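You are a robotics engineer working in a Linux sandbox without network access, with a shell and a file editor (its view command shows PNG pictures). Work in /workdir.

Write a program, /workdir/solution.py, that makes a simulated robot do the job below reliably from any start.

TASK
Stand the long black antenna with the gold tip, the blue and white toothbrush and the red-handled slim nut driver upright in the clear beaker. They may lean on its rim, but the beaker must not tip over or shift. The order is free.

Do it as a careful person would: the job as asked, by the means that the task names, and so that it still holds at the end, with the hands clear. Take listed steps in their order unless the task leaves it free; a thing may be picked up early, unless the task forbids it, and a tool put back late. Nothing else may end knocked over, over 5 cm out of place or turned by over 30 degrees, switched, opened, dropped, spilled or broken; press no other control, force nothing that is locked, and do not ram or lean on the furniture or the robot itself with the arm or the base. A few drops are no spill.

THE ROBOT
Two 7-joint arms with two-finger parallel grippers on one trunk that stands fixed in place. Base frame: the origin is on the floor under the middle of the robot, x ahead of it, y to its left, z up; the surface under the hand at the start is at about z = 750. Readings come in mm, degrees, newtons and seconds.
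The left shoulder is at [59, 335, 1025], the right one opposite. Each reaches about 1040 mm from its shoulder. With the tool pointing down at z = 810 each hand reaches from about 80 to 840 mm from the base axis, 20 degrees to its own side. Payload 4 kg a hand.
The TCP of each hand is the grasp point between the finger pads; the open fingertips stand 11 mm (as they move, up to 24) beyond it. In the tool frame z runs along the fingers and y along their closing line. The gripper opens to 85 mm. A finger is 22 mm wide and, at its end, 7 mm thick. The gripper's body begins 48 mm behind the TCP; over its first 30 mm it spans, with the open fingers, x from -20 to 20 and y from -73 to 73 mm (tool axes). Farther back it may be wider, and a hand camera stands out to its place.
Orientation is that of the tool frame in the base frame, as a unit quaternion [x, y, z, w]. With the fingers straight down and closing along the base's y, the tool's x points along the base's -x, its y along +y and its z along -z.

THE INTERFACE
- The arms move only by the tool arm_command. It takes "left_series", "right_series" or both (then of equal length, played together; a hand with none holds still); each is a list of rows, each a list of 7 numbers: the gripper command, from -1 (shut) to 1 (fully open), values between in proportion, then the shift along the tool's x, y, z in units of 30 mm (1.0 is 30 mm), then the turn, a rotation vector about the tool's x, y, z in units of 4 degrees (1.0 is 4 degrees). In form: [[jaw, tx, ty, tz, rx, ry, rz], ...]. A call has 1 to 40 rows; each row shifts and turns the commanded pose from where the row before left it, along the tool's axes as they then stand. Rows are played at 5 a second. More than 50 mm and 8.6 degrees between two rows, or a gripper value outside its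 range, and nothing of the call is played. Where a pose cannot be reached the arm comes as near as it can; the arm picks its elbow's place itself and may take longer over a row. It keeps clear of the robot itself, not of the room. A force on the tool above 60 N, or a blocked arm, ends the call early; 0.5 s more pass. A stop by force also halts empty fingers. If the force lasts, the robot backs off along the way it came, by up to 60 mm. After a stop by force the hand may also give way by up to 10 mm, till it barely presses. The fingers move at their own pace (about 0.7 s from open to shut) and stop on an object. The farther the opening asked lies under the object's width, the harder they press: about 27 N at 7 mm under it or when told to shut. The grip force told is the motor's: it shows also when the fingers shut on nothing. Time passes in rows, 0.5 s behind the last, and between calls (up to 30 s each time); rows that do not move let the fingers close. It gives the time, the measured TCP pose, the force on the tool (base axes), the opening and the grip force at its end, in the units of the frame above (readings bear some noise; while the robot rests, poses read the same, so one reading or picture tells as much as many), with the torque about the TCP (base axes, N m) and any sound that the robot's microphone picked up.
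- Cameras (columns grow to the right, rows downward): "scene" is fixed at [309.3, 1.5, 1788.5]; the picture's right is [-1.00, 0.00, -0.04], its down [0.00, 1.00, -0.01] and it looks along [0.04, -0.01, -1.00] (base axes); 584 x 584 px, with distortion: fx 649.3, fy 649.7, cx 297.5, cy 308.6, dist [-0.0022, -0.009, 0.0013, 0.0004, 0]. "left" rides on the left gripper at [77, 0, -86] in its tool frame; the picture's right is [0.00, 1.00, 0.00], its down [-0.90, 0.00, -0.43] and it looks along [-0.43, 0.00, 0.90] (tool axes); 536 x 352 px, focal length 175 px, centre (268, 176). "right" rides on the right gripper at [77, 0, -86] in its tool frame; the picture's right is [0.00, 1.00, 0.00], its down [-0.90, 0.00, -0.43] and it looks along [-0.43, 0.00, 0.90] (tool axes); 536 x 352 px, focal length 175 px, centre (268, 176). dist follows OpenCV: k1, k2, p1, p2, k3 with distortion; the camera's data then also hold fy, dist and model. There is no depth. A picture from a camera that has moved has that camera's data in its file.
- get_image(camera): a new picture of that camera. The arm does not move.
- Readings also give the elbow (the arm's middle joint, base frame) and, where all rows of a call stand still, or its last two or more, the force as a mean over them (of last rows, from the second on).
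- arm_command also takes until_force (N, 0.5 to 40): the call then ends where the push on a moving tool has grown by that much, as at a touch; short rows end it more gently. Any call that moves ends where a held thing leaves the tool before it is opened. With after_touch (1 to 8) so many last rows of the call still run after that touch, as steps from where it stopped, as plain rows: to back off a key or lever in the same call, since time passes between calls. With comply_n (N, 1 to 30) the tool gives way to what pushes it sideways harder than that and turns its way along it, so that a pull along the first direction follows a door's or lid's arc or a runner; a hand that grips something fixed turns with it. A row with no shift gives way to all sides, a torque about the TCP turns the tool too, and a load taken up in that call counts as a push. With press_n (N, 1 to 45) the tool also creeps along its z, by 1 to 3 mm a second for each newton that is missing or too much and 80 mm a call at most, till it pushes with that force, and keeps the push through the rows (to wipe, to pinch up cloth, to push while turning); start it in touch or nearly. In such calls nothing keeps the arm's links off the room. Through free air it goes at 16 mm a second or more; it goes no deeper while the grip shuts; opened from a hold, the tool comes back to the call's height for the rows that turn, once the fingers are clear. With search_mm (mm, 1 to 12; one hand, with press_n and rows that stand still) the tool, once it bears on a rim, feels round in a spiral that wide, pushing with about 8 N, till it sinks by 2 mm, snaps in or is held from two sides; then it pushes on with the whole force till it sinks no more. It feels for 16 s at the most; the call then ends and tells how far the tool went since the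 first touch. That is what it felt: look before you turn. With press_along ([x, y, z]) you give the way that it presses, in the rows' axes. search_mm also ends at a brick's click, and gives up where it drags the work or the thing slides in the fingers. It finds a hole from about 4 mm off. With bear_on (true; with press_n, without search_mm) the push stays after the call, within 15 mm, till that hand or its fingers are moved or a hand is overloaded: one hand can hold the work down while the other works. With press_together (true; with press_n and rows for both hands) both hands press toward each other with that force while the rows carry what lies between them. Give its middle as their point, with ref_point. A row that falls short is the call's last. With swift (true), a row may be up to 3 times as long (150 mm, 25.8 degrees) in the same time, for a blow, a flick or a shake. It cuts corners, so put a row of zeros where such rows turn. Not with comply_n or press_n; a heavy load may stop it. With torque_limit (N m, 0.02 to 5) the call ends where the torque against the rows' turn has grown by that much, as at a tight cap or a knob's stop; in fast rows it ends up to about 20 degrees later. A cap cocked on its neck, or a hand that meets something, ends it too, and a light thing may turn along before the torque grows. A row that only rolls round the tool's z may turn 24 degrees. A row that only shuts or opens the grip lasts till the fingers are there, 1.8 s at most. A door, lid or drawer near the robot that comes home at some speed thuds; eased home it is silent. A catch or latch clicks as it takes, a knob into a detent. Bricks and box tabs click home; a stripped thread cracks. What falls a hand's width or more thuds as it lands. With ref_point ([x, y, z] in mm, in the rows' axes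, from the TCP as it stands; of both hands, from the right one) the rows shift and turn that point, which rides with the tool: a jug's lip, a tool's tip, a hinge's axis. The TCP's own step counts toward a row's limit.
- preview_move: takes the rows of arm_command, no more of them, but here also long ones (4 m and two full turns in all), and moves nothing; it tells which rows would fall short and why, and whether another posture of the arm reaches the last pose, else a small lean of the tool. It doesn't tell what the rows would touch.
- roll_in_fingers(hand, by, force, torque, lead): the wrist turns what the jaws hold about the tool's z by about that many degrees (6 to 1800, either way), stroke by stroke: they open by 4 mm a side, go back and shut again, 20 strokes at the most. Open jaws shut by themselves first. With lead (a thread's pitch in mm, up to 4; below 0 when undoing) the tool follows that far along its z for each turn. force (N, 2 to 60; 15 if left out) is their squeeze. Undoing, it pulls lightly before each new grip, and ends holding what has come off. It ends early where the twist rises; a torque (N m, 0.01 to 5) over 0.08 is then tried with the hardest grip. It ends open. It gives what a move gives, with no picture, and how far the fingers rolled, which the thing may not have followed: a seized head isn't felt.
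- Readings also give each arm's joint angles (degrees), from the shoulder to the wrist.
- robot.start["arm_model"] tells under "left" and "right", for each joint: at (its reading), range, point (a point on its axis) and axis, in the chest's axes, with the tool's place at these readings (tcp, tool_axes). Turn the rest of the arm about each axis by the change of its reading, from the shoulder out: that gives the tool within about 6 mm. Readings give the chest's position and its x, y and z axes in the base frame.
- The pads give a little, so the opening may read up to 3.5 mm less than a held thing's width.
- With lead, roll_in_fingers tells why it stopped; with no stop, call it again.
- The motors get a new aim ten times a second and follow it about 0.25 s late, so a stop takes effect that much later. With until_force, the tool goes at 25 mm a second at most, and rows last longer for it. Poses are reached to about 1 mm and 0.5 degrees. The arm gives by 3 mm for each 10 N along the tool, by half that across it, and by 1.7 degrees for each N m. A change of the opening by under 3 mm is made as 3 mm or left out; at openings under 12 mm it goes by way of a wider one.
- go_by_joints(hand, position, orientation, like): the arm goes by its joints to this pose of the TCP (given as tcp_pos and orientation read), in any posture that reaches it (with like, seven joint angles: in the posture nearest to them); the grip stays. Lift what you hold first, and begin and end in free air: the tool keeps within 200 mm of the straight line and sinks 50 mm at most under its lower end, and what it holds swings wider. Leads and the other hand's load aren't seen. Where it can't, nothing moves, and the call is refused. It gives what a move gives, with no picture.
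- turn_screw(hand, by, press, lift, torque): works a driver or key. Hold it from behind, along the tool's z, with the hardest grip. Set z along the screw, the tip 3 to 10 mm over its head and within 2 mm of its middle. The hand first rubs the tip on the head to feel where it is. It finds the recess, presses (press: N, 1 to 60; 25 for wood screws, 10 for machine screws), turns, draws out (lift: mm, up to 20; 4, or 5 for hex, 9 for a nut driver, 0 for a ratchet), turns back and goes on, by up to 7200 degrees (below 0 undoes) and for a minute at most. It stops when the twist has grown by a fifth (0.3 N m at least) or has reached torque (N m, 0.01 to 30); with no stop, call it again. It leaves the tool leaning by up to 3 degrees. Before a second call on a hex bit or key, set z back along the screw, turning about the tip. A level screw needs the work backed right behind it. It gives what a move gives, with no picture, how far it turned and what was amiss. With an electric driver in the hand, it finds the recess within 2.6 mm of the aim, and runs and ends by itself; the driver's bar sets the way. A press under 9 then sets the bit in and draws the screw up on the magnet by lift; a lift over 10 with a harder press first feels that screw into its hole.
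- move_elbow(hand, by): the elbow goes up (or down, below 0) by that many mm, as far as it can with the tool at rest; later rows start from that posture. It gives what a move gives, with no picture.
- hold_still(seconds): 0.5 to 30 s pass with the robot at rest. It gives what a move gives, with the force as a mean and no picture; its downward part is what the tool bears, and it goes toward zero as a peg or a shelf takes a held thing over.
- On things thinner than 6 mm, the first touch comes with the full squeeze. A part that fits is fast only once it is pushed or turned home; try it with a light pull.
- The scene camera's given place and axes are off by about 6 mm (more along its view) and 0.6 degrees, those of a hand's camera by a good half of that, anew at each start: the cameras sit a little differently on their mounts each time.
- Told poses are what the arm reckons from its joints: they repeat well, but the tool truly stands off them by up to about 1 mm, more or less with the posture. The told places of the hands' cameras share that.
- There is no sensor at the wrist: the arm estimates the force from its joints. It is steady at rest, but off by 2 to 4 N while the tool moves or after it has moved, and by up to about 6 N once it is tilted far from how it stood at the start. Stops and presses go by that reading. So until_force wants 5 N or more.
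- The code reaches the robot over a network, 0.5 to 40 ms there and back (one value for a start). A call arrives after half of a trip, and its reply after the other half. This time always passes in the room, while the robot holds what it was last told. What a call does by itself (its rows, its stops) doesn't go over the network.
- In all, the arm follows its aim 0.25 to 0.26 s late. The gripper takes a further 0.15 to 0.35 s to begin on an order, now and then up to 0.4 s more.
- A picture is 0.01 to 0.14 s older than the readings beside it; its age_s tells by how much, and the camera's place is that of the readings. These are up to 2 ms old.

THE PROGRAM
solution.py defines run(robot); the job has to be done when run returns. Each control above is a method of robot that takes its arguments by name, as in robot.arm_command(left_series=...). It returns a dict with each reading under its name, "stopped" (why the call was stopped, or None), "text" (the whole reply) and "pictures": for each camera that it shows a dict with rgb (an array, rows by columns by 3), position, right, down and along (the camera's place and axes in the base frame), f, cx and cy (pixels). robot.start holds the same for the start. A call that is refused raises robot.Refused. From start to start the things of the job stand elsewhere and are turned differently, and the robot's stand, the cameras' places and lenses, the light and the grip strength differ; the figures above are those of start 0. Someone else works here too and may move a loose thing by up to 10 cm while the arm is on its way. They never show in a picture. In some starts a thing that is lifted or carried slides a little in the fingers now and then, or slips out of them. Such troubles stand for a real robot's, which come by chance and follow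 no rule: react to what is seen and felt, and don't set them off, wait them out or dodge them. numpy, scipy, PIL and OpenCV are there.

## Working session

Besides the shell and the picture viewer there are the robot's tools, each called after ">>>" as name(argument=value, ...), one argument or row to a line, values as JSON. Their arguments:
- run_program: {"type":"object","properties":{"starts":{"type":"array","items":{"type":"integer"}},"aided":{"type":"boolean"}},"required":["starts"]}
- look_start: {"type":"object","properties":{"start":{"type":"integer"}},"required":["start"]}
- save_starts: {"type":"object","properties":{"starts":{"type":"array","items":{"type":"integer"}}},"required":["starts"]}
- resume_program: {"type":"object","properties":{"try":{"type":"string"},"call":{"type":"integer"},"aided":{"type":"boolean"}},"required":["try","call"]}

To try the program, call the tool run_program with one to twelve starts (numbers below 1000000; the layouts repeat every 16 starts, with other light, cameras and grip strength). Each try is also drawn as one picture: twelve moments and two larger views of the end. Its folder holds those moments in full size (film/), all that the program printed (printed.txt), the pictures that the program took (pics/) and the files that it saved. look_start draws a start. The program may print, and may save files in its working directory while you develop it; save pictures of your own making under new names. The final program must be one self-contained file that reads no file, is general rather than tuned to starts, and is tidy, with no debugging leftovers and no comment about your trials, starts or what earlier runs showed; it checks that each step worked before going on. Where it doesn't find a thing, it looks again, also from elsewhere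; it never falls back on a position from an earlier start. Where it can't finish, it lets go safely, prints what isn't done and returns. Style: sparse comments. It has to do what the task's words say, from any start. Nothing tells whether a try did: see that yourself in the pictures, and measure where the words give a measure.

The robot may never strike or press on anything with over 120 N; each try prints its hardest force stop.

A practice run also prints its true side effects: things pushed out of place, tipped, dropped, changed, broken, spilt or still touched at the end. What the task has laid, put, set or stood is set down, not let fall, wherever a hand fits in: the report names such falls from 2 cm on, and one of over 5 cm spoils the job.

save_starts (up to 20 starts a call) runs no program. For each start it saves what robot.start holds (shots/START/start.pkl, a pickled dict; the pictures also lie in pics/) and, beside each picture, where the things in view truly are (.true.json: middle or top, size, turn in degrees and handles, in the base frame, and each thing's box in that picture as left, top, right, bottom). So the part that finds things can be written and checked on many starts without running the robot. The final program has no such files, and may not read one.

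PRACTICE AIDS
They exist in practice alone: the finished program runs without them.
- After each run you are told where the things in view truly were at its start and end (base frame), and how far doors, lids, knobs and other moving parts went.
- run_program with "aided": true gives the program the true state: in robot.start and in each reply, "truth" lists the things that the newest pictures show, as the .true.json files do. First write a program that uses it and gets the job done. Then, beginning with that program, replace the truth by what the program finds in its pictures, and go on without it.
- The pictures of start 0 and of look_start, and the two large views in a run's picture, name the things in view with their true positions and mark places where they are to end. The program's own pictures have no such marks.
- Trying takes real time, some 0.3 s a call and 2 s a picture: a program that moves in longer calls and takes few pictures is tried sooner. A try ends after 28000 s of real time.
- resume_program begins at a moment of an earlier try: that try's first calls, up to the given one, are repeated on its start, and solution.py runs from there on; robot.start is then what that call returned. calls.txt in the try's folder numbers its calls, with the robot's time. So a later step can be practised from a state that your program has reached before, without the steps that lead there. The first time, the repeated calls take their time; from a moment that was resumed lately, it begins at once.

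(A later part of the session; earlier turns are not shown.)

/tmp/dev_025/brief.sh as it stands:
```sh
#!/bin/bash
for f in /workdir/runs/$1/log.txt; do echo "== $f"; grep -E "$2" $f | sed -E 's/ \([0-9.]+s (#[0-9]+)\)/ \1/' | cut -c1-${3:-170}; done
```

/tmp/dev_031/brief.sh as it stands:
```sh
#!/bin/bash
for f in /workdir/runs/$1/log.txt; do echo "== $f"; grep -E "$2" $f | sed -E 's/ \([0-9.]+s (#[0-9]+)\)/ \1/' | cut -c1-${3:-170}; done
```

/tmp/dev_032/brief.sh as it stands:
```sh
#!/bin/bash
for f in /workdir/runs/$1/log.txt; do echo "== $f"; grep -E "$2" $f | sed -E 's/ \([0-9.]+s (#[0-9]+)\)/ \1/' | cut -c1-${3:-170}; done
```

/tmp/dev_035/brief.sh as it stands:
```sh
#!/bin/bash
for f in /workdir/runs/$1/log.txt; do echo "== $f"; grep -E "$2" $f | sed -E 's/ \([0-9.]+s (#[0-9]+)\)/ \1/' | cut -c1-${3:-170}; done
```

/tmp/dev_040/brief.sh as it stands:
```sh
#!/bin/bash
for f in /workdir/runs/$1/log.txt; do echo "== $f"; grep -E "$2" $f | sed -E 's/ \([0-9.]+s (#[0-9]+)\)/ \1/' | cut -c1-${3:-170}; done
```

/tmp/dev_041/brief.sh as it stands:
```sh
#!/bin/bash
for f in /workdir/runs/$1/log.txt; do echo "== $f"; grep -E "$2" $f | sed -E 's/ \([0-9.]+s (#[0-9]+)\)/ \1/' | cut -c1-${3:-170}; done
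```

>>> run_program(
  starts=[419,420,421,422,423,424,425,426,435,451],
)

```text
start 419: the program ran to its end; ended at 815 s after 357 calls; force stops 0; side effects: none; picture: runs/054_start419/film.png
truly, at the start (base frame, mm): toothbrush middle [609.0, -67.0, 758.0], turned 129.0 degrees; beaker middle [513.0, -434.0, 785.0], turned -4.0 degrees; nut driver middle [259.0, 21.0, 759.0], turned -83.0 degrees; long antenna middle [373.0, -132.0, 755.0], turned -22.0 degrees; sponge middle [340.0, -380.0, 766.0]; front right bare motor middle [612.0, -284.0, 771.0], turned to -0.0 degrees (shut 0.0, open 360.0); cleaning dish middle [340.0, -530.0, 763.0], turned 180.0 degrees; front left bare motor middle [663.0, -442.0, 771.0], turned to 0.0 degrees (shut 0.0, open 360.0); bare quadcopter middle [715.0, -338.0, 780.0], turned -162.0 degrees
truly, at the end (base frame, mm): toothbrush middle [481.0, -443.0, 841.0], turned -158.0 degrees; beaker middle [513.0, -434.0, 785.0], turned -4.0 degrees; nut driver middle [523.0, -445.0, 831.0], turned 20.0 degrees; long antenna middle [540.0, -412.0, 857.0], turned -93.0 degrees; cleaning dish middle [340.0, -530.0, 763.0], turned 180.0 degrees; pliers middle [372.0, -680.0, 758.0], turned -100.0 degrees; dish cloth middle [399.0, 520.0, 751.0], its own corners [[534.0, 681.0, 751.0], [240.0, 654.0, 752.0], [262.0, 361.0, 751.0], [560.0, 383.0, 752.0]], 100% lying open; sponge middle [340.0, -380.0, 766.0]; alcohol bottle middle [440.0, -900.0, 824.0], turned 150.0 degrees
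truly, parts that move: front right bare motor turns from 0 (shut) to 360 (open) degrees: -0 at the start, -0 to -0 on the way, -0 at the end; front left bare motor turns from 0 (shut) to 360 (open) degrees: 0 at the start, 0 to 0 on the way, 0 at the end; rear right bare motor turns from 0 (shut) to 360 (open) degrees: -0 at the start, -0 to -0 on the way, -0 at the end; rear left bare motor turns from 0 (shut) to 360 (open) degrees: 0 at the start, 0 to 0 on the way, 0 at the end; second head strap link turns from -60 (shut) to 60 (open) degrees: -0 at the start, -0 to -0 on the way, -0 at the end; first head strap link turns from -60 (shut) to 60 (open) degrees: -0 at the start, -0 to -0 on the way, -0 at the end; third head strap link turns from -60 (shut) to 60 (open) degrees: -0 at the start, -0 to -0 on the way, -0 at the end; eighth head strap link turns from -60 (shut) to 60 (open) degrees: -0 at the start, -0 to -0 on the way, -0 at the end
Setback: the toothbrush is not in the fingers
All three stand in the beaker.

start 420: the program ran to its end; ended at 535 s after 234 calls; force stops 0; side effects: none; picture: runs/054_start420/film.png
truly, at the start (base frame, mm): toothbrush middle [606.0, -10.0, 758.0], turned -21.0 degrees; beaker middle [602.0, -115.0, 785.0], turned 134.0 degrees; nut driver middle [478.0, 239.0, 759.0], turned -109.0 degrees; long antenna middle [324.0, 289.0, 755.0], turned -166.0 degrees; front right bare motor middle [612.0, -284.0, 771.0], turned to -0.0 degrees (shut 0.0, open 360.0); third head strap link middle [670.0, -90.0, 762.0], turned to -0.0 degrees (shut -60.0, open 60.0); second head strap link middle [683.0, -119.0, 762.0], turned to -0.0 degrees (shut -60.0, open 60.0); fourth head strap link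 middle [691.0, -64.0, 762.0], turned to -0.0 degrees (shut -60.0, open 60.0); first head strap link middle [709.0, -134.0, 762.0], turned to -0.0 degrees (shut -60.0, open 60.0); sponge middle [340.0, -380.0, 766.0]; spiral cable wrap middle [708.0, -102.0, 756.0], turned 112.0 degrees; fifth head strap link middle [726.0, -57.0, 762.0], turned to -0.0 degrees (shut -60.0, open 60.0); sixth head strap link middle [758.0, -62.0, 762.0], turned to -0.0 degrees (shut -60.0, open 60.0); rear right bare motor middle [754.0, -238.0, 771.0], turned to -0.0 degrees (shut 0.0, open 360.0)
truly, at the end (base frame, mm): toothbrush middle [630.0, -134.0, 843.0], turned -31.0 degrees; beaker middle [602.0, -115.0, 785.0], turned 134.0 degrees; nut driver middle [598.0, -103.0, 831.0], turned 167.0 degrees; long antenna middle [555.0, -112.0, 854.0], turned -13.0 degrees; cleaning dish middle [340.0, -530.0, 763.0], turned 180.0 degrees; pliers middle [372.0, -680.0, 758.0], turned -100.0 degrees; dish cloth middle [399.0, 520.0, 751.0], its own corners [[534.0, 681.0, 751.0], [240.0, 654.0, 752.0], [262.0, 361.0, 751.0], [560.0, 383.0, 752.0]], 100% lying open; sponge middle [340.0, -380.0, 766.0]; lid middle [440.0, -900.0, 893.0], turned 150.0 degrees; alcohol bottle middle [440.0, -900.0, 824.0], turned 150.0 degrees
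truly, parts that move: front right bare motor turns from 0 (shut) to 360 (open) degrees: -0 at the start, -0 to -0 on the way, -0 at the end; third head strap link turns from -60 (shut) to 60 (open) degrees: -0 at the start, -0 to -0 on the way, -0 at the end; second head strap link turns from -60 (shut) to 60 (open) degrees: -0 at the start, -0 to -0 on the way, -0 at the end; fourth head strap link turns from -60 (shut) to 60 (open) degrees: -0 at the start, -0 to -0 on the way, -0 at the end; first head strap link turns from -60 (shut) to 60 (open) degrees: -0 at the start, -0 to -0 on the way, -0 at the end; fifth head strap link turns from -60 (shut) to 60 (open) degrees: -0 at the start, -0 to -0 on the way, -0 at the end; sixth head strap link turns from -60 (shut) to 60 (open) degrees: -0 at the start, -0 to -0 on the way, -0 at the end; rear right bare motor turns from 0 (shut) to 360 (open) degrees: -0 at the start, -0 to -0 on the way, -0 at the end
All three stand in the beaker.

start 421: the program ran to its end; ended at 475 s after 200 calls; force stops 0; side effects: none; picture: runs/054_start421/film.png
truly, at the start (base frame, mm): toothbrush middle [591.0, 10.0, 758.0], turned -35.0 degrees; beaker middle [334.0, -245.0, 785.0], turned -29.0 degrees; nut driver middle [384.0, 29.0, 759.0], turned -45.0 degrees; long antenna middle [467.0, 199.0, 755.0], turned -16.0 degrees; front right bare motor middle [612.0, -284.0, 771.0], turned to -0.0 degrees (shut 0.0, open 360.0); sponge middle [340.0, -380.0, 766.0]; dish cloth middle [399.0, 520.0, 751.0], its own corners [[534.0, 681.0, 751.0], [240.0, 654.0, 752.0], [262.0, 361.0, 751.0], [560.0, 383.0, 752.0]], 100% lying open; third head strap link middle [670.0, -90.0, 762.0], turned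 to -0.0 degrees (shut -60.0, open 60.0); second head strap link middle [683.0, -119.0, 762.0], turned to -0.0 degrees (shut -60.0, open 60.0); fourth head strap link middle [691.0, -64.0, 762.0], turned to -0.0 degrees (shut -60.0, open 60.0); first head strap link middle [709.0, -134.0, 762.0], turned to -0.0 degrees (shut -60.0, open 60.0)
truly, at the end (base frame, mm): toothbrush middle [321.0, -216.0, 844.0], turned 121.0 degrees; beaker middle [334.0, -245.0, 785.0], turned -29.0 degrees; nut driver middle [333.0, -258.0, 831.0], turned 118.0 degrees; long antenna middle [377.0, -263.0, 854.0], turned 157.0 degrees; cleaning dish middle [340.0, -530.0, 763.0], turned 180.0 degrees; pliers middle [372.0, -680.0, 758.0], turned -100.0 degrees; dish cloth middle [399.0, 520.0, 751.0], its own corners [[534.0, 681.0, 751.0], [240.0, 654.0, 752.0], [262.0, 361.0, 751.0], [560.0, 383.0, 752.0]], 100% lying open; sponge middle [340.0, -380.0, 766.0]
truly, parts that move: front right bare motor turns from 0 (shut) to 360 (open) degrees: -0 at the start, -0 to -0 on the way, -0 at the end; third head strap link turns from -60 (shut) to 60 (open) degrees: -0 at the start, -0 to -0 on the way, -0 at the end; second head strap link turns from -60 (shut) to 60 (open) degrees: -0 at the start, -0 to -0 on the way, -0 at the end; fourth head strap link turns from -60 (shut) to 60 (open) degrees: -0 at the start, -0 to -0 on the way, -0 at the end; first head strap link turns from -60 (shut) to 60 (open) degrees: -0 at the start, -0 to -0 on the way, -0 at the end; front left bare motor turns from 0 (shut) to 360 (open) degrees: 0 at the start, 0 to 0 on the way, 0 at the end; rear right bare motor turns from 0 (shut) to 360 (open) degrees: -0 at the start, -0 to -0 on the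 way, -0 at the end; rear left bare motor turns from 0 (shut) to 360 (open) degrees: 0 at the start, 0 to 0 on the way, 0 at the end
All three stand in the beaker.

start 422: the program ran to its end; ended at 558 s after 236 calls; force stops 0; side effects: none; picture: runs/054_start422/film.png
truly, at the start (base frame, mm): toothbrush middle [554.0, 119.0, 758.0], turned 13.0 degrees; beaker middle [588.0, -127.0, 785.0], turned -15.0 degrees; nut driver middle [524.0, -23.0, 759.0], turned -163.0 degrees; long antenna middle [605.0, 256.0, 755.0], turned 32.0 degrees; sponge middle [390.0, -380.0, 766.0]; front right bare motor middle [662.0, -284.0, 771.0], turned to -0.0 degrees (shut 0.0, open 360.0); third head strap link middle [720.0, -90.0, 762.0], turned to -0.0 degrees (shut -60.0, open 60.0); second head strap link middle [733.0, -119.0, 762.0], turned to -0.0 degrees (shut -60.0, open 60.0); fourth head strap link middle [741.0, -64.0, 762.0], turned to -0.0 degrees (shut -60.0, open 60.0); first head strap link middle [759.0, -134.0, 762.0], turned to -0.0 degrees (shut -60.0, open 60.0); spiral cable wrap middle [758.0, -102.0, 756.0], turned 112.0 degrees; fifth head strap link middle [776.0, -57.0, 762.0], turned to -0.0 degrees (shut -60.0, open 60.0)
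truly, at the end (base frame, mm): toothbrush middle [557.0, -118.0, 844.0], turned 166.0 degrees; beaker middle [588.0, -127.0, 785.0], turned -15.0 degrees; nut driver middle [595.0, -140.0, 831.0], turned 70.0 degrees; long antenna middle [633.0, -118.0, 855.0], turned -165.0 degrees; cleaning dish middle [390.0, -530.0, 763.0], turned 180.0 degrees; pliers middle [422.0, -680.0, 758.0], turned -100.0 degrees; dish cloth middle [449.0, 520.0, 751.0], its own corners [[584.0, 681.0, 751.0], [290.0, 654.0, 752.0], [312.0, 361.0, 751.0], [610.0, 383.0, 752.0]], 100% lying open; sponge middle [390.0, -380.0, 766.0]
truly, parts that move: front right bare motor turns from 0 (shut) to 360 (open) degrees: -0 at the start, -0 to -0 on the way, -0 at the end; third head strap link turns from -60 (shut) to 60 (open) degrees: -0 at the start, -0 to -0 on the way, -0 at the end; second head strap link turns from -60 (shut) to 60 (open) degrees: -0 at the start, -0 to -0 on the way, -0 at the end; fourth head strap link turns from -60 (shut) to 60 (open) degrees: -0 at the start, -0 to -0 on the way, -0 at the end; first head strap link turns from -60 (shut) to 60 (open) degrees: -0 at the start, -0 to -0 on the way, -0 at the end; fifth head strap link turns from -60 (shut) to 60 (open) degrees: -0 at the start, -0 to -0 on the way, -0 at the end; rear right bare motor turns from 0 (shut) to 360 (open) degrees: -0 at the start, -0 to -0 on the way, -0 at the end; sixth head strap link turns from -60 (shut) to 60 (open) degrees: -0 at the start, -0 to -0 on the way, -0 at the end
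All three stand in the beaker.

start 423: the program ran to its end; ended at 1004 s after 455 calls; force stops 0; side effects: none; picture: runs/054_start423/film.png
truly, at the start (base frame, mm): toothbrush middle [526.0, -181.0, 758.0], turned -82.0 degrees; beaker middle [344.0, -146.0, 785.0], turned 105.0 degrees; nut driver middle [349.0, -59.0, 759.0], turned -5.0 degrees; long antenna middle [544.0, 218.0, 755.0], turned 59.0 degrees; front right bare motor middle [612.0, -284.0, 771.0], turned to -0.0 degrees (shut 0.0, open 360.0); sponge middle [340.0, -380.0, 766.0]; front left bare motor middle [663.0, -442.0, 771.0], turned to 0.0 degrees (shut 0.0, open 360.0); bare quadcopter middle [715.0, -338.0, 780.0], turned -162.0 degrees; cleaning dish middle [340.0, -530.0, 763.0], turned 180.0 degrees; second head strap link middle [683.0, -119.0, 762.0], turned to -0.0 degrees (shut -60.0, open 60.0); rear right bare motor middle [754.0, -238.0, 771.0], turned to -0.0 degrees (shut 0.0, open 360.0); third head strap link middle [670.0, -90.0, 762.0], turned to -0.0 degrees (shut -60.0, open 60.0); first head strap link middle [709.0, -134.0, 762.0], turned to -0.0 degrees (shut -60.0, open 60.0); fourth head strap link middle [691.0, -64.0, 762.0], turned to -0.0 degrees (shut -60.0, open 60.0); spiral cable wrap middle [708.0, -102.0, 756.0], turned 112.0 degrees; fifth head strap link middle [726.0, -57.0, 762.0], turned to -0.0 degrees (shut -60.0, open 60.0)
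truly, at the end (base frame, mm): toothbrush middle [331.0, -176.0, 842.0], turned -144.0 degrees; beaker middle [344.0, -145.0, 785.0], turned 106.0 degrees; nut driver middle [333.0, -152.0, 832.0], turned 146.0 degrees; long antenna middle [388.0, -145.0, 856.0], turned -156.0 degrees; cleaning dish middle [340.0, -530.0, 763.0], turned 180.0 degrees; pliers middle [372.0, -680.0, 758.0], turned -100.0 degrees; dish cloth middle [399.0, 520.0, 751.0], its own corners [[534.0, 681.0, 751.0], [240.0, 654.0, 752.0], [262.0, 361.0, 751.0], [560.0, 383.0, 752.0]], 100% lying open; sponge middle [340.0, -380.0, 766.0]; lid middle [440.0, -900.0, 893.0], turned 150.0 degrees; alcohol bottle middle [440.0, -900.0, 824.0], turned 150.0 degrees
truly, parts that move: front right bare motor turns from 0 (shut) to 360 (open) degrees: -0 at the start, -0 to -0 on the way, -0 at the end; front left bare motor turns from 0 (shut) to 360 (open) degrees: 0 at the start, 0 to 0 on the way, 0 at the end; second head strap link turns from -60 (shut) to 60 (open) degrees: -0 at the start, -0 to -0 on the way, -0 at the end; rear right bare motor turns from 0 (shut) to 360 (open) degrees: -0 at the start, -0 to -0 on the way, -0 at the end; third head strap link turns from -60 (shut) to 60 (open) degrees: -0 at the start, -0 to -0 on the way, -0 at the end; first head strap link turns from -60 (shut) to 60 (open) degrees: -0 at the start, -0 to -0 on the way, -0 at the end; fourth head strap link turns from -60 (shut) to 60 (open) degrees: -0 at the start, -0 to -0 on the way, -0 at the end; fifth head strap link turns from -60 (shut) to 60 (open) degrees: -0 at the start, -0 to -0 on the way, -0 at the end
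Setback: the nut driver is not in the fingers
Setback: the nut driver is not in the fingers
Setback: the antenna is not in the fingers
All three stand in the beaker.

start 424: the program ran to its end; ended at 1562 s after 703 calls; force stops 0; side effects: none; picture: runs/054_start424/film.png
truly, at the start (base frame, mm): toothbrush middle [515.0, -112.0, 758.0], turned 158.0 degrees; beaker middle [665.0, -174.0, 785.0], turned 80.0 degrees; nut driver middle [660.0, 100.0, 759.0], turned 61.0 degrees; long antenna middle [719.0, 336.0, 755.0], turned -84.0 degrees; third head strap link middle [720.0, -140.0, 762.0], turned to -0.0 degrees (shut -60.0, open 60.0); second head strap link middle [733.0, -169.0, 762.0], turned to -0.0 degrees (shut -60.0, open 60.0); fourth head strap link middle [741.0, -114.0, 762.0], turned to -0.0 degrees (shut -60.0, open 60.0); front right bare motor middle [662.0, -334.0, 771.0], turned to -0.0 degrees (shut 0.0, open 360.0); sponge middle [390.0, -430.0, 766.0]; first head strap link middle [759.0, -184.0, 762.0], turned to -0.0 degrees (shut -60.0, open 60.0); spiral cable wrap middle [758.0, -152.0, 756.0], turned 112.0 degrees; fifth head strap link middle [776.0, -107.0, 762.0], turned to -0.0 degrees (shut -60.0, open 60.0)
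truly, at the end (base frame, mm): toothbrush middle [632.0, -169.0, 842.0], turned 146.0 degrees; beaker middle [662.0, -189.0, 785.0], turned 76.0 degrees; nut driver middle [667.0, -202.0, 831.0], turned -104.0 degrees; long antenna middle [703.0, -168.0, 855.0], turned -147.0 degrees; cleaning dish middle [390.0, -580.0, 763.0], turned 180.0 degrees; sponge middle [390.0, -430.0, 766.0]; pliers middle [422.0, -730.0, 758.0], turned -100.0 degrees; dish cloth middle [449.0, 470.0, 751.0], its own corners [[584.0, 631.0, 751.0], [290.0, 604.0, 752.0], [312.0, 311.0, 751.0], [610.0, 333.0, 752.0]], 100% lying open
truly, parts that move: third head strap link turns from -60 (shut) to 60 (open) degrees: -0 at the start, -0 to -0 on the way, -0 at the end; second head strap link turns from -60 (shut) to 60 (open) degrees: -0 at the start, -0 to -0 on the way, -0 at the end; fourth head strap link turns from -60 (shut) to 60 (open) degrees: -0 at the start, -0 to -0 on the way, -0 at the end; front right bare motor turns from 0 (shut) to 360 (open) degrees: -0 at the start, -0 to -0 on the way, -0 at the end; first head strap link turns from -60 (shut) to 60 (open) degrees: -0 at the start, -0 to -0 on the way, -0 at the end; fifth head strap link turns from -60 (shut) to 60 (open) degrees: -0 at the start, -0 to -0 on the way, -0 at the end; sixth head strap link turns from -60 (shut) to 60 (open) degrees: -0 at the start, -0 to -0 on the way, -0 at the end; rear right bare motor turns from 0 (shut) to 360 (open) degrees: -0 at the start, -0 to -0 on the way, -0 at the end
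Setback: the nut driver is not in the fingers
Setback: the nut driver is not in the fingers
Setback: the nut driver is not in the fingers
Setback: the nut driver is not in the fingers
Setback: the toothbrush is not in the fingers
Setback: the toothbrush is not in the fingers
Setback: the toothbrush is not in the fingers
All three stand in the beaker.

start 425: the program ran to its end; ended at 523 s after 230 calls; force stops 0; side effects: none; picture: runs/054_start425/film.png
truly, at the start (base frame, mm): toothbrush middle [495.0, 25.0, 758.0], turned -79.0 degrees; beaker middle [432.0, -197.0, 785.0], turned -121.0 degrees; nut driver middle [262.0, 313.0, 759.0], turned -111.0 degrees; long antenna middle [483.0, 258.0, 755.0], turned 24.0 degrees; dish cloth middle [399.0, 570.0, 751.0], its own corners [[534.0, 731.0, 751.0], [240.0, 704.0, 752.0], [262.0, 411.0, 751.0], [560.0, 433.0, 752.0]], 100% lying open
truly, at the end (base frame, mm): toothbrush middle [400.0, -179.0, 841.0], turned 152.0 degrees; beaker middle [432.0, -197.0, 785.0], turned -121.0 degrees; nut driver middle [437.0, -211.0, 831.0], turned -22.0 degrees; long antenna middle [476.0, -200.0, 856.0], turned 179.0 degrees; pliers middle [372.0, -630.0, 758.0], turned -100.0 degrees; cleaning dish middle [340.0, -480.0, 763.0], turned 180.0 degrees; dish cloth middle [399.0, 570.0, 751.0], its own corners [[534.0, 731.0, 751.0], [240.0, 704.0, 752.0], [262.0, 411.0, 751.0], [560.0, 433.0, 752.0]], 100% lying open; sponge middle [340.0, -330.0, 766.0]
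truly, parts that move: front right bare motor turns from 0 (shut) to 360 (open) degrees: -0 at the start, -0 to -0 on the way, -0 at the end; front left bare motor turns from 0 (shut) to 360 (open) degrees: 0 at the start, 0 to 0 on the way, 0 at the end; second head strap link turns from -60 (shut) to 60 (open) degrees: -0 at the start, -0 to -0 on the way, -0 at the end; third head strap link turns from -60 (shut) to 60 (open) degrees: -0 at the start, -0 to -0 on the way, -0 at the end; first head strap link turns from -60 (shut) to 60 (open) degrees: -0 at the start, -0 to -0 on the way, -0 at the end; rear right bare motor turns from 0 (shut) to 360 (open) degrees: -0 at the start, -0 to -0 on the way, -0 at the end; fourth head strap link turns from -60 (shut) to 60 (open) degrees: -0 at the start, -0 to -0 on the way, -0 at the end; rear left bare motor turns from 0 (shut) to 360 (open) degrees: 0 at the start, 0 to 0 on the way, 0 at the end
All three stand in the beaker.

start 426: the program ran to its end; ended at 1129 s after 513 calls; force stops 0; side effects: none; picture: runs/054_start426/film.png
truly, at the start (base frame, mm): toothbrush middle [529.0, 109.0, 758.0], turned 83.0 degrees; beaker middle [421.0, -62.0, 785.0], turned 50.0 degrees; nut driver middle [396.0, 260.0, 759.0], turned -95.0 degrees; long antenna middle [306.0, 175.0, 755.0], turned -84.0 degrees; dish cloth middle [399.0, 520.0, 751.0], its own corners [[534.0, 681.0, 751.0], [240.0, 654.0, 752.0], [262.0, 361.0, 751.0], [560.0, 383.0, 752.0]], 100% lying open; third head strap link middle [670.0, -90.0, 762.0], turned to -0.0 degrees (shut -60.0, open 60.0); second head strap link middle [683.0, -119.0, 762.0], turned to -0.0 degrees (shut -60.0, open 60.0); fourth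 head strap link middle [691.0, -64.0, 762.0], turned to -0.0 degrees (shut -60.0, open 60.0); front right bare motor middle [612.0, -284.0, 771.0], turned to -0.0 degrees (shut 0.0, open 360.0); first head strap link middle [709.0, -134.0, 762.0], turned to -0.0 degrees (shut -60.0, open 60.0); spiral cable wrap middle [708.0, -102.0, 756.0], turned 112.0 degrees; fifth head strap link middle [726.0, -57.0, 762.0], turned to -0.0 degrees (shut -60.0, open 60.0)
truly, at the end (base frame, mm): toothbrush middle [456.0, -70.0, 841.0], turned -10.0 degrees; beaker middle [421.0, -62.0, 785.0], turned 50.0 degrees; nut driver middle [412.0, -51.0, 831.0], turned -174.0 degrees; long antenna middle [389.0, -92.0, 856.0], turned 56.0 degrees; cleaning dish middle [340.0, -530.0, 763.0], turned 180.0 degrees; pliers middle [372.0, -680.0, 758.0], turned -100.0 degrees; dish cloth middle [399.0, 520.0, 751.0], its own corners [[534.0, 681.0, 751.0], [240.0, 654.0, 752.0], [262.0, 361.0, 751.0], [560.0, 383.0, 752.0]], 100% lying open; sponge middle [340.0, -380.0, 766.0]
truly, parts that move: third head strap link turns from -60 (shut) to 60 (open) degrees: -0 at the start, -0 to -0 on the way, -0 at the end; second head strap link turns from -60 (shut) to 60 (open) degrees: -0 at the start, -0 to -0 on the way, -0 at the end; fourth head strap link turns from -60 (shut) to 60 (open) degrees: -0 at the start, -0 to -0 on the way, -0 at the end; front right bare motor turns from 0 (shut) to 360 (open) degrees: -0 at the start, -0 to -0 on the way, -0 at the end; first head strap link turns from -60 (shut) to 60 (open) degrees: -0 at the start, -0 to -0 on the way, -0 at the end; fifth head strap link turns from -60 (shut) to 60 (open) degrees: -0 at the start, -0 to -0 on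 the way, -0 at the end; sixth head strap link turns from -60 (shut) to 60 (open) degrees: -0 at the start, -0 to -0 on the way, -0 at the end; seventh head strap link turns from -60 (shut) to 60 (open) degrees: -0 at the start, -0 to -0 on the way, -0 at the end
Setback: the nut driver is not in the fingers
Setback: the nut driver is not in the fingers
Setback: the toothbrush is not in the fingers
Setback: the toothbrush is not in the fingers
All three stand in the beaker.

start 435: the program ran to its end; ended at 888 s after 381 calls; force stops 0; side effects: none; picture: runs/054_start435/film.png
truly, at the start (base frame, mm): toothbrush middle [609.0, -67.0, 758.0], turned 129.0 degrees; beaker middle [513.0, -434.0, 785.0], turned -4.0 degrees; nut driver middle [259.0, 21.0, 759.0], turned -83.0 degrees; long antenna middle [373.0, -132.0, 755.0], turned -22.0 degrees; front left bare motor middle [663.0, -442.0, 771.0], turned to 0.0 degrees (shut 0.0, open 360.0); sponge middle [340.0, -380.0, 766.0]; front right bare motor middle [612.0, -284.0, 771.0], turned to -0.0 degrees (shut 0.0, open 360.0); cleaning dish middle [340.0, -530.0, 763.0], turned 180.0 degrees; fourth head strap link middle [691.0, -64.0, 762.0], turned to -0.0 degrees (shut -60.0, open 60.0); third head strap link middle [670.0, -90.0, 762.0], turned to -0.0 degrees (shut -60.0, open 60.0); bare quadcopter middle [715.0, -338.0, 780.0], turned -162.0 degrees; fifth head strap link middle [726.0, -57.0, 762.0], turned to -0.0 degrees (shut -60.0, open 60.0); second head strap link middle [683.0, -119.0, 762.0], turned to -0.0 degrees (shut -60.0, open 60.0); spiral cable wrap middle [708.0, -102.0, 756.0], turned 112.0 degrees; sixth head strap link middle [758.0, -62.0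, 762.0], turned to -0.0 degrees (shut -60.0, open 60.0); first head strap link middle [709.0, -134.0, 762.0], turned to -0.0 degrees (shut -60.0, open 60.0)
truly, at the end (base frame, mm): toothbrush middle [483.0, -418.0, 836.0], turned 179.0 degrees; beaker middle [512.0, -434.0, 785.0], turned -4.0 degrees; nut driver middle [521.0, -444.0, 831.0], turned 92.0 degrees; long antenna middle [561.0, -422.0, 831.0], turned -165.0 degrees; cleaning dish middle [340.0, -530.0, 763.0], turned 180.0 degrees; pliers middle [372.0, -680.0, 758.0], turned -100.0 degrees; dish cloth middle [399.0, 520.0, 751.0], its own corners [[534.0, 681.0, 751.0], [240.0, 654.0, 752.0], [262.0, 361.0, 751.0], [560.0, 383.0, 752.0]], 100% lying open; sponge middle [340.0, -380.0, 766.0]
truly, parts that move: front left bare motor turns from 0 (shut) to 360 (open) degrees: 0 at the start, 0 to 0 on the way, 0 at the end; front right bare motor turns from 0 (shut) to 360 (open) degrees: -0 at the start, -0 to -0 on the way, -0 at the end; fourth head strap link turns from -60 (shut) to 60 (open) degrees: -0 at the start, -0 to -0 on the way, -0 at the end; third head strap link turns from -60 (shut) to 60 (open) degrees: -0 at the start, -0 to -0 on the way, -0 at the end; fifth head strap link turns from -60 (shut) to 60 (open) degrees: -0 at the start, -0 to -0 on the way, -0 at the end; second head strap link turns from -60 (shut) to 60 (open) degrees: -0 at the start, -0 to -0 on the way, -0 at the end; sixth head strap link turns from -60 (shut) to 60 (open) degrees: -0 at the start, -0 to -0 on the way, -0 at the end; first head strap link turns from -60 (shut) to 60 (open) degrees: -0 at the start, -0 to -0 on the way, -0 at the end
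Setback: the nut driver is not in the fingers
Setback: the toothbrush is not in the fingers
All three stand in the beaker.

start 451: the program ran to its end; ended at 927 s after 395 calls; force stops 0; side effects: none; picture: runs/054_start451/film.png
truly, at the start (base frame, mm): toothbrush middle [609.0, -67.0, 758.0], turned 129.0 degrees; beaker middle [513.0, -434.0, 785.0], turned -4.0 degrees; nut driver middle [259.0, 21.0, 759.0], turned -83.0 degrees; long antenna middle [373.0, -132.0, 755.0], turned -22.0 degrees; front left bare motor middle [663.0, -442.0, 771.0], turned to 0.0 degrees (shut 0.0, open 360.0); front right bare motor middle [612.0, -284.0, 771.0], turned to -0.0 degrees (shut 0.0, open 360.0); bare quadcopter middle [715.0, -338.0, 780.0], turned -162.0 degrees; sponge middle [340.0, -380.0, 766.0]; cleaning dish middle [340.0, -530.0, 763.0], turned 180.0 degrees; anticlockwise spare propeller middle [700.0, -676.0, 758.0], turned -90.0 degrees; pliers middle [372.0, -680.0, 758.0], turned -100.0 degrees; rear left bare motor middle [806.0, -396.0, 771.0], turned to 0.0 degrees (shut 0.0, open 360.0); rear right bare motor middle [754.0, -238.0, 771.0], turned to -0.0 degrees (shut 0.0, open 360.0); propeller tray middle [700.0, -730.0, 765.0], turned 180.0 degrees; third head strap link middle [670.0, -90.0, 762.0], turned to -0.0 degrees (shut -60.0, open 60.0); fourth head strap link middle [691.0, -64.0, 762.0], turned to -0.0 degrees (shut -60.0, open 60.0)
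truly, at the end (base frame, mm): toothbrush middle [480.0, -417.0, 839.0], turned 159.0 degrees; beaker middle [513.0, -434.0, 785.0], turned -4.0 degrees; nut driver middle [523.0, -446.0, 831.0], turned 19.0 degrees; long antenna middle [551.0, -413.0, 856.0], turned 167.0 degrees; cleaning dish middle [340.0, -530.0, 763.0], turned 180.0 degrees; pliers middle [372.0, -680.0, 758.0], turned -100.0 degrees; dish cloth middle [399.0, 520.0, 751.0], its own corners [[534.0, 681.0, 751.0], [240.0, 654.0, 752.0], [262.0, 361.0, 751.0], [560.0, 383.0, 752.0]], 100% lying open; sponge middle [340.0, -380.0, 766.0]; lid middle [440.0, -900.0, 893.0], turned 150.0 degrees; alcohol bottle middle [440.0, -900.0, 824.0], turned 150.0 degrees
truly, parts that move: front left bare motor turns from 0 (shut) to 360 (open) degrees: 0 at the start, 0 to 0 on the way, 0 at the end; front right bare motor turns from 0 (shut) to 360 (open) degrees: -0 at the start, -0 to -0 on the way, -0 at the end; rear left bare motor turns from 0 (shut) to 360 (open) degrees: 0 at the start, 0 to 0 on the way, 0 at the end; rear right bare motor turns from 0 (shut) to 360 (open) degrees: -0 at the start, -0 to -0 on the way, -0 at the end; third head strap link turns from -60 (shut) to 60 (open) degrees: -0 at the start, -0 to -0 on the way, -0 at the end; fourth head strap link turns from -60 (shut) to 60 (open) degrees: -0 at the start, -0 to -0 on the way, -0 at the end; first head strap link turns from -60 (shut) to 60 (open) degrees: -0 at the start, -0 to -0 on the way, -0 at the end; second head strap link turns from -60 (shut) to 60 (open) degrees: -0 at the start, -0 to -0 on the way, -0 at the end
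Setback: the antenna is not in the fingers
Setback: the toothbrush is not in the fingers
Setback: the toothbrush is not in the fingers
All three stand in the beaker.
```

```bash
cd /workdir && dev/brief.sh '054_*' "NO ROOM|TIGHT|BARRED|REFUSED|Traceback|lower False" 150; echo; dev/brief.sh '054_start424' "SLIP|PRINT|check_beaker beaker|find_beaker beaker|check_hold (True|False)|STOP|pick |lower |laying|way_clear" 170
```

```text
== /workdir/runs/054_start419/log.txt
[ 367] lower False foot[30.  24.4 90.1] lean7.1@-144 want foot[ 7.7 11.   6.6] lean8.8@55 F[3.6, 1.8, -0.7] #161
== /workdir/runs/054_start420/log.txt
== /workdir/runs/054_start421/log.txt
== /workdir/runs/054_start422/log.txt
== /workdir/runs/054_start423/log.txt
[ 433] lower False foot[-11.1  -4.6  89.7] lean15.3@45 want foot[-11.9  -6.9   6.3] lean2.0@-150 F[-0.6, 1.2, 1.6] #199
== /workdir/runs/054_start424/log.txt
[ 611] BARRED right [105] [[-18.0, 50.0, 416.0, 246.0, 27.0, -55.0], [142.0, 160.0, 224.0, 179.0, 504.0, 431.0]]
[ 611] BARRED right [75] [[-18.0, 50.0, 416.0, 246.0, 27.0, -25.0], [142.0, 160.0, 224.0, 179.0, 504.0, 461.0]]
[1124] lower False foot[-21.2   8.   88.7] lean12.9@161 want foot[-3.   1.1  6.8] lean15.2@160 F[-1.8, -0.4, -0.3] #507
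[1213] lower False foot[-14.9   6.3  90.4] lean6.8@160 want foot[-4.9  1.8  6.8] lean13.7@160 F[0.1, 1.0, 0.0] #548
[1413] lower False foot[-18.4   7.   89.8] lean6.7@160 want foot[-6.8  2.5  6.8] lean14.1@160 F[-2.0, 1.3, -2.1] #643
== /workdir/runs/054_start425/log.txt
[ 137] follow REFUSED right [ -1.4  55.5 -47.2  93.3 -86.4   8.6  55.7] tool[560.  191.6 924.6] #57
[ 208] TIGHT left [216.  -6. 434. 266.]
== /workdir/runs/054_start426/log.txt
[ 960] lower False foot[ 9.4  0.4 48.4] lean7.4@0 want foot[3.2 0.  6.8] lean15.2@0 F[1.4, 0.9, -3.6] #441
== /workdir/runs/054_start435/log.txt
[ 312] BARRED right [105] [[-6.0, 28.0, 292.0, 218.0, 39.0, -54.0], [141.0, 55.0, 224.0, 178.0, 273.0, 192.0]]
[ 312] BARRED right [75] [[-6.0, 28.0, 292.0, 218.0, 39.0, -24.0], [141.0, 55.0, 224.0, 178.0, 273.0, 222.0]]
== /workdir/runs/054_start451/log.txt

== /workdir/runs/054_start424/log.txt
[  40] find_beaker beaker [ 665.2 -173.9]  mounts [array([-0.2,  1.4, -0.7]), array([-4.2, -1.1, -0. ])] #20
[ 119] pick nut driver True w5.9 F39.4 z24.1 #50
[ 122]   STOP 52 arm_command stopped in row 6 (left hand): the held thing left the tool; the commanded p | None
[ 122] SLIP nut driver mid [660.  97. 851.] axis [0.5 0.9 0. ]
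[ 122] PRINT Setback: the nut driver is not in the fingers
[ 156] check_beaker beaker [ 664.8 -174.3]  #72
[ 233] pick nut driver True w5.6 F39.8 z24.1 #100
[ 248]   STOP 107 go_by_joints stopped (left hand): the held thing left the tool; the commanded pose is no | None
[ 248] SLIP nut driver mid [576.  84. 950.] axis [ 0.4 -0.1  0.9]
[ 248] PRINT Setback: the nut driver is not in the fingers
[ 295] check_beaker beaker [ 661.8 -189.2]  #134
[ 361] pick nut driver True w5.6 F39.7 z24.1 #163
[ 369]   STOP 167 go_by_joints stopped (right hand): the held thing left the tool; the commanded pose is n | None
[ 369] SLIP nut driver mid [561.  66. 913.] axis [ 0.1 -1.   0. ]
[ 369] PRINT Setback: the nut driver is not in the fingers
[ 401] check_beaker beaker [ 662.3 -188.6]  #184
[ 469] pick nut driver True w5.6 F39.2 z24.0 #212
[ 472]   STOP 214 arm_command stopped in row 6 (right hand): the held thing left the tool; the commanded  | None
[ 472] SLIP nut driver mid [552. -57. 854.] axis [ 0.6 -0.8  0. ]
[ 472] PRINT Setback: the nut driver is not in the fingers
[ 497] check_beaker beaker [ 661.5 -189. ]  #228
[ 565] pick nut driver True w5.6 F39.6 z24.1 #256
[ 591] check_hold True beaker [ 661.5 -189. ] w5.6  #269
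[ 594] check_hold True beaker [ 661.5 -189. ] w5.6  #271
[ 600] check_hold True beaker [ 661.5 -189. ] w5.6  #274
[ 606]   STOP 277 arm_command stopped in row 7 (right hand): the force on the tool changed by as much as  | None
[ 607] lower True foot[  4.8 -12.7   4.9] lean1.9@-75 want foot[  4.7 -12.9   6.3] lean2.0@-70 F[1.3, 0.4, -0.2] #278
[ 693] check_beaker beaker [ 661.5 -190. ]  #313
[ 734] pick antenna True w7.3 F41.7 z24.3 #331
[ 762] check_hold True beaker [ 661.5 -190. ] w7.3  #345
[ 766] check_hold True beaker [ 661.5 -190. ] w7.3  #347
[ 774] check_hold True beaker [ 661.5 -190. ] w7.3  #350
[ 782] lower True foot[11.6  6.9  5.7] lean9.1@29 want foot[11.6  6.7  6.6] lean9.2@30 F[0.3, -2.9, 4.0] #353
[ 819] check_beaker beaker [ 661.9 -189.6]  #371
[ 854] pick toothbrush True w9.9 F42.2 z24.3 #383
[ 860]   STOP 386 go_by_joints stopped (left hand): the held thing left the tool; the commanded pose is no | None
[ 860] SLIP toothbrush mid [501. -62. 882.] axis [-1.   0.1 -0.1]
[ 860] PRINT Setback: the toothbrush is not in the fingers
[ 903] check_beaker beaker [ 661.6 -190. ]  #407
[ 976] pick toothbrush True w9.9 F41.9 z24.2 #436
[ 986]   STOP 440 go_by_joints stopped (right hand): the held thing left the tool; the commanded pose is n | None
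[ 986] SLIP toothbrush mid [ 474. -118.  899.] axis [-0.3  0.9  0.1]
[ 986] PRINT Setback: the toothbrush is not in the fingers
[1026] check_beaker beaker [ 661.1 -190.6]  #461
[1092] pick toothbrush True w9.9 F41.6 z24.2 #490
[1119] check_hold True beaker [ 661.1 -190.6] w9.6  #505
[1124] check_hold False beaker [ 661.1 -190.6] w9.6  #507
[1124] lower False foot[-21.2   8.   88.7] lean12.9@161 want foot[-3.   1.1  6.8] lean15.2@160 F[-1.8, -0.4, -0.3] #507
[1161] check_beaker beaker [ 661.3 -192. ]  #526
[1208] check_hold True beaker [ 661.3 -192. ] w8.9  #546
[1213] check_hold False beaker [ 661.3 -192. ] w8.9  #548
[1213] lower False foot[-14.9   6.3  90.4] lean6.8@160 want foot[-4.9  1.8  6.8] lean13.7@160 F[0.1, 1.0, 0.0] #548
[1249] check_beaker beaker [ 660.7 -191.5]  #565
[1283]   STOP 579 go_by_joints stopped (right hand): the held thing left the tool; the commanded pose is n | None
[1283] SLIP toothbrush mid [ 439. -127.  933.] axis [ 0.3 -0.9  0.5]
[1283] PRINT Setback: the toothbrush is not in the fingers
[1318] check_beaker beaker [ 661.  -191.3]  #600
[1383] pick toothbrush True w7.3 F41.2 z24.2 #629
[1408] check_hold True beaker [ 661.  -191.3] w7.3  #641
[1413] check_hold False beaker [ 661.  -191.3] w7.3  #643
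[1413] lower False foot[-18.4   7.   89.8] lean6.7@160 want foot[-6.8  2.5  6.8] lean14.1@160 F[-2.0, 1.3, -2.1] #643
[1447] check_beaker beaker [ 660.7 -191.5]  #658
[1483] check_hold True beaker [ 660.7 -191.5] w6.9  #671
[1488] check_hold True beaker [ 660.7 -191.5] w6.9  #673
[1494] check_hold True beaker [ 660.7 -191.5] w6.9  #675
[1502]   STOP 678 arm_command stopped in row 8 (right hand): the force on the tool changed by as much as  | None
[1503] lower True foot[-4.1  4.   5.5] lean15.5@146 want foot[-4.2  2.9  6.9] lean15.6@145 F[-1.0, 1.0, 0.3] #679
[1545] check_beaker beaker [ 661.7 -191.1]  #700
[1562] PRINT All three stand in the beaker.
```

```bash
cd /workdir && dev/brief.sh '054_start435' "SLIP|PRINT|check_beaker beaker|find_beaker beaker|STOP|pick |lower |laying|way_clear|  IN |arrange|insertion|fit_held|MOVED" 190
```

```text
== /workdir/runs/054_start435/log.txt
[  45] find_beaker beaker [ 513.4 -434.4]  mounts [array([ 4.1, -0.1,  1.5]), array([-2. ,  3.3,  5.4])] #23
[  92] arrange {'nut driver': -50, 'antenna': 35, 'toothbrush': -180} #40
[ 138] pick nut driver True w5.9 F19.1 z24.2 #57
[ 141]   STOP 59 arm_command stopped in row 5 (left hand): the held thing left the tool; the commanded p | None
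[ 141] SLIP nut driver mid [262.  23. 836.] axis [ 0.1 -1.   0. ]
[ 141] PRINT Setback: the nut driver is not in the fingers
[ 180] check_beaker beaker [ 513.5 -433.8]  #80
[ 214] arrange {'nut driver': -50, 'antenna': 35, 'toothbrush': -180} #97
[ 267] pick nut driver True w5.9 F18.9 z24.2 #117
[ 270] insertion near=False 0.5 foot[  8.8 -10.5   6.3] lean2.0@-50 #119
[ 292] fit_held nut driver wide=False q0.43 0.35 ev2.4 d[-1.3 -0.   0. ] r[ 0.  -2.2  0.1] mid[ 500.6 -318.6  932.4] foot[ 500.6 -321.1  854.4] lean1.8@90  #130
[ 292] insertion near=True 0.3 foot[  8.8 -10.5   6.3] lean2.0@-50 #130
[ 296] fit_held nut driver wide=False q0.35 0.34 ev1.7 d[0.7 0.  0.9] r[-0.   0.3 -0. ] mid[ 522.7 -444.2  920.1] foot[ 522.7 -443.5  842.1] lean0.5@-90  #132
[ 300] fit_held nut driver wide=False q0.40 0.38 ev1.8 d[0.2 0.  1.4] r[-0.   0.2  0. ] mid[ 522.4 -443.   877.2] foot[ 521.7 -442.5  799.2] lean0.6@-39  #134
[ 307]   STOP 137 arm_command stopped in row 8 (right hand): the force on the tool changed by as much as  | None
[ 308] lower True foot[  8.9 -10.    4.2] lean2.1@-56 want foot[  8.8 -10.5   6.3] lean2.0@-50 F[-1.2, -1.9, -0.5] #138
      IN nut driver foot[10.2 -9.7  3.2] lean1.3@-130 mid[ 522.8 -445.4  831.1]  lost=[] #173
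[ 402] check_beaker beaker [ 513.7 -434.3]  #173
[ 402] arrange {'nut driver': -50, 'antenna': 35, 'toothbrush': -180} #173
[ 448] pick antenna True w7.6 F21.0 z24.1 #191
[ 451] insertion near=False 2.9 foot[ 8.6 10.3  6.6] lean9.2@50 #193
[ 468] fit_held antenna wide=False q0.36 -0.17 ev4.0 d[-2.9 -0.3  7.2] r[-1.6  2.4 -0.6] mid[ 448.  -306.3  956.1] foot[ 443.5 -305.2  853.2] lean2.1@-34  #201
[ 468] fit_held antenna wide=True q0.69 -0.17 ev9.5 d[-90.1  -9.4   2.8] r[-85.5 -17.9  -9.2] mid[ 443.7 -319.5  869.5] foot[ 452.  -350.7  771.7] lean19.1@106  #201
[ 468] insertion near=False 0.8 foot[11.   7.7  6.6] lean8.8@35 #201
[ 494] fit_held antenna wide=False q0.63 0.18 ev11.0 d[-1.  -0.8  0. ] r[ 2.9  1.4 -1.5] mid[ 418.1 -362.3  956.8] foot[ 418.4 -361.6  853.8] lean1.0@-177  #211
[ 494] insertion near=True 0.5 foot[11.   7.7  6.6] lean9.2@35 #211
[ 498] fit_held antenna wide=False q0.42 0.27 ev6.0 d[-2.1 -2.1  0.1] r[ 0.4 -0.2 -2.9] mid[ 533.2 -424.5  940.7] foot[ 534.2 -427.2  837.7] lean2.2@132  #213
[ 498] fit_held antenna wide=True q0.39 0.27 ev6.0 d[15.6 10.  -0.4] r[-17.8  -9.1   8. ] mid[ 525.6 -427.7  965.1] foot[ 503.2 -439.4  865.2] lean13.7@31  #213
[ 506] fit_held antenna wide=False q0.48 0.45 ev6.2 d[-4.8 -0.5 -0. ] r[ 3.   1.4 -1.4] mid[ 532.6 -423.5  896. ] foot[ 531.9 -422.4  793. ] lean0.7@-138  #216
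[ 514] lower True foot[10.9  7.8  1.4] lean9.1@34 want foot[11.   7.7  6.6] lean9.2@35 F[-1.8, -1.4, 0.9] #219
      IN nut driver foot[ 8.9 -8.7  3.1] lean1.1@-75 mid[ 522.7 -444.6  831.1] 
      IN antenna foot[-26.3  -2.9   5.2] lean36.7@15 mid[ 548.  -421.5  836.8]  lost=[] #250
[ 575] check_beaker beaker [ 513.4 -434.4]  #250
[ 575] arrange {'nut driver': -50, 'antenna': 35, 'toothbrush': -180} #250
[ 626] pick toothbrush True w9.9 F20.7 z24.3 #269
[ 629] insertion near=False 5.3 foot[ 5. 16.  7.] lean17.4@180 #271
[ 634]   STOP 272 go_by_joints stopped (right hand): the held thing left the tool; the commanded pose is n | None
[ 634] SLIP toothbrush mid [ 553. -120.  906.] axis [ 0.1  1.  -0.3]
[ 634] PRINT Setback: the toothbrush is not in the fingers
      IN nut driver foot[ 8.8 -7.9  3.2] lean1.5@-68 mid[ 522.9 -444.   831.2] 
      IN antenna foot[-25.7  -2.4   5.2] lean36.8@14 mid[ 548.8 -421.4  836.6]  lost=['toothbrush'] #291
[ 671] check_beaker beaker [ 513.3 -434.3]  #291
[ 718] arrange {'nut driver': -50, 'antenna': 35, 'toothbrush': -180} #309
[ 760] pick toothbrush True w9.9 F20.5 z24.4 #328
[ 763] insertion near=False 5.1 foot[ 5. 16.  7.] lean17.4@180 #330
[ 786] fit_held toothbrush wide=False q0.31 0.26 ev2.0 d[0.4 0.  1.7] r[-0.   0.5 -0.2] mid[ 472.1 -286.2  946.7] foot[ 497.1 -285.3  855. ] lean15.2@-178  #339
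[ 786] insertion near=True 4.7 foot[ 5. 16.  7.] lean17.4@180 #339
[ 791] fit_held toothbrush wide=False q0.24 0.23 ev1.2 d[-0.6  0.   1.4] r[-0.  -1.7  0. ] mid[ 471.5 -417.8  929.5] foot[ 495.7 -420.9  837.7] lean14.9@173  #341
[ 797] fit_held toothbrush wide=False q0.31 0.28 ev1.6 d[ 1.6 -0.  -1.2] r[-0.   0.3 -0. ] mid[ 481.6 -419.1  891.9] foot[ 505.5 -418.5  800. ] lean14.6@-179  #343
[ 805] lower True foot[ 5.3 16.7  3.3] lean17.4@-179 want foot[ 5. 16.  7.] lean17.4@180 F[-0.4, -0.1, -1.0] #346
      IN nut driver foot[11.9 -6.8  3.2] lean1.9@-157 mid[ 522.9 -442.1  831.2] 
      IN antenna foot[-25.6  -2.7   5.1] lean36.4@15 mid[ 548.2 -421.   837. ] 
      IN toothbrush foot[18.  13.2  4.6] lean29.0@179 mid[ 485.3 -420.7  837.6]  lost=[] #375
[ 864] check_beaker beaker [ 513.4 -434.3]  #375
[ 888] PRINT All three stand in the beaker.
```

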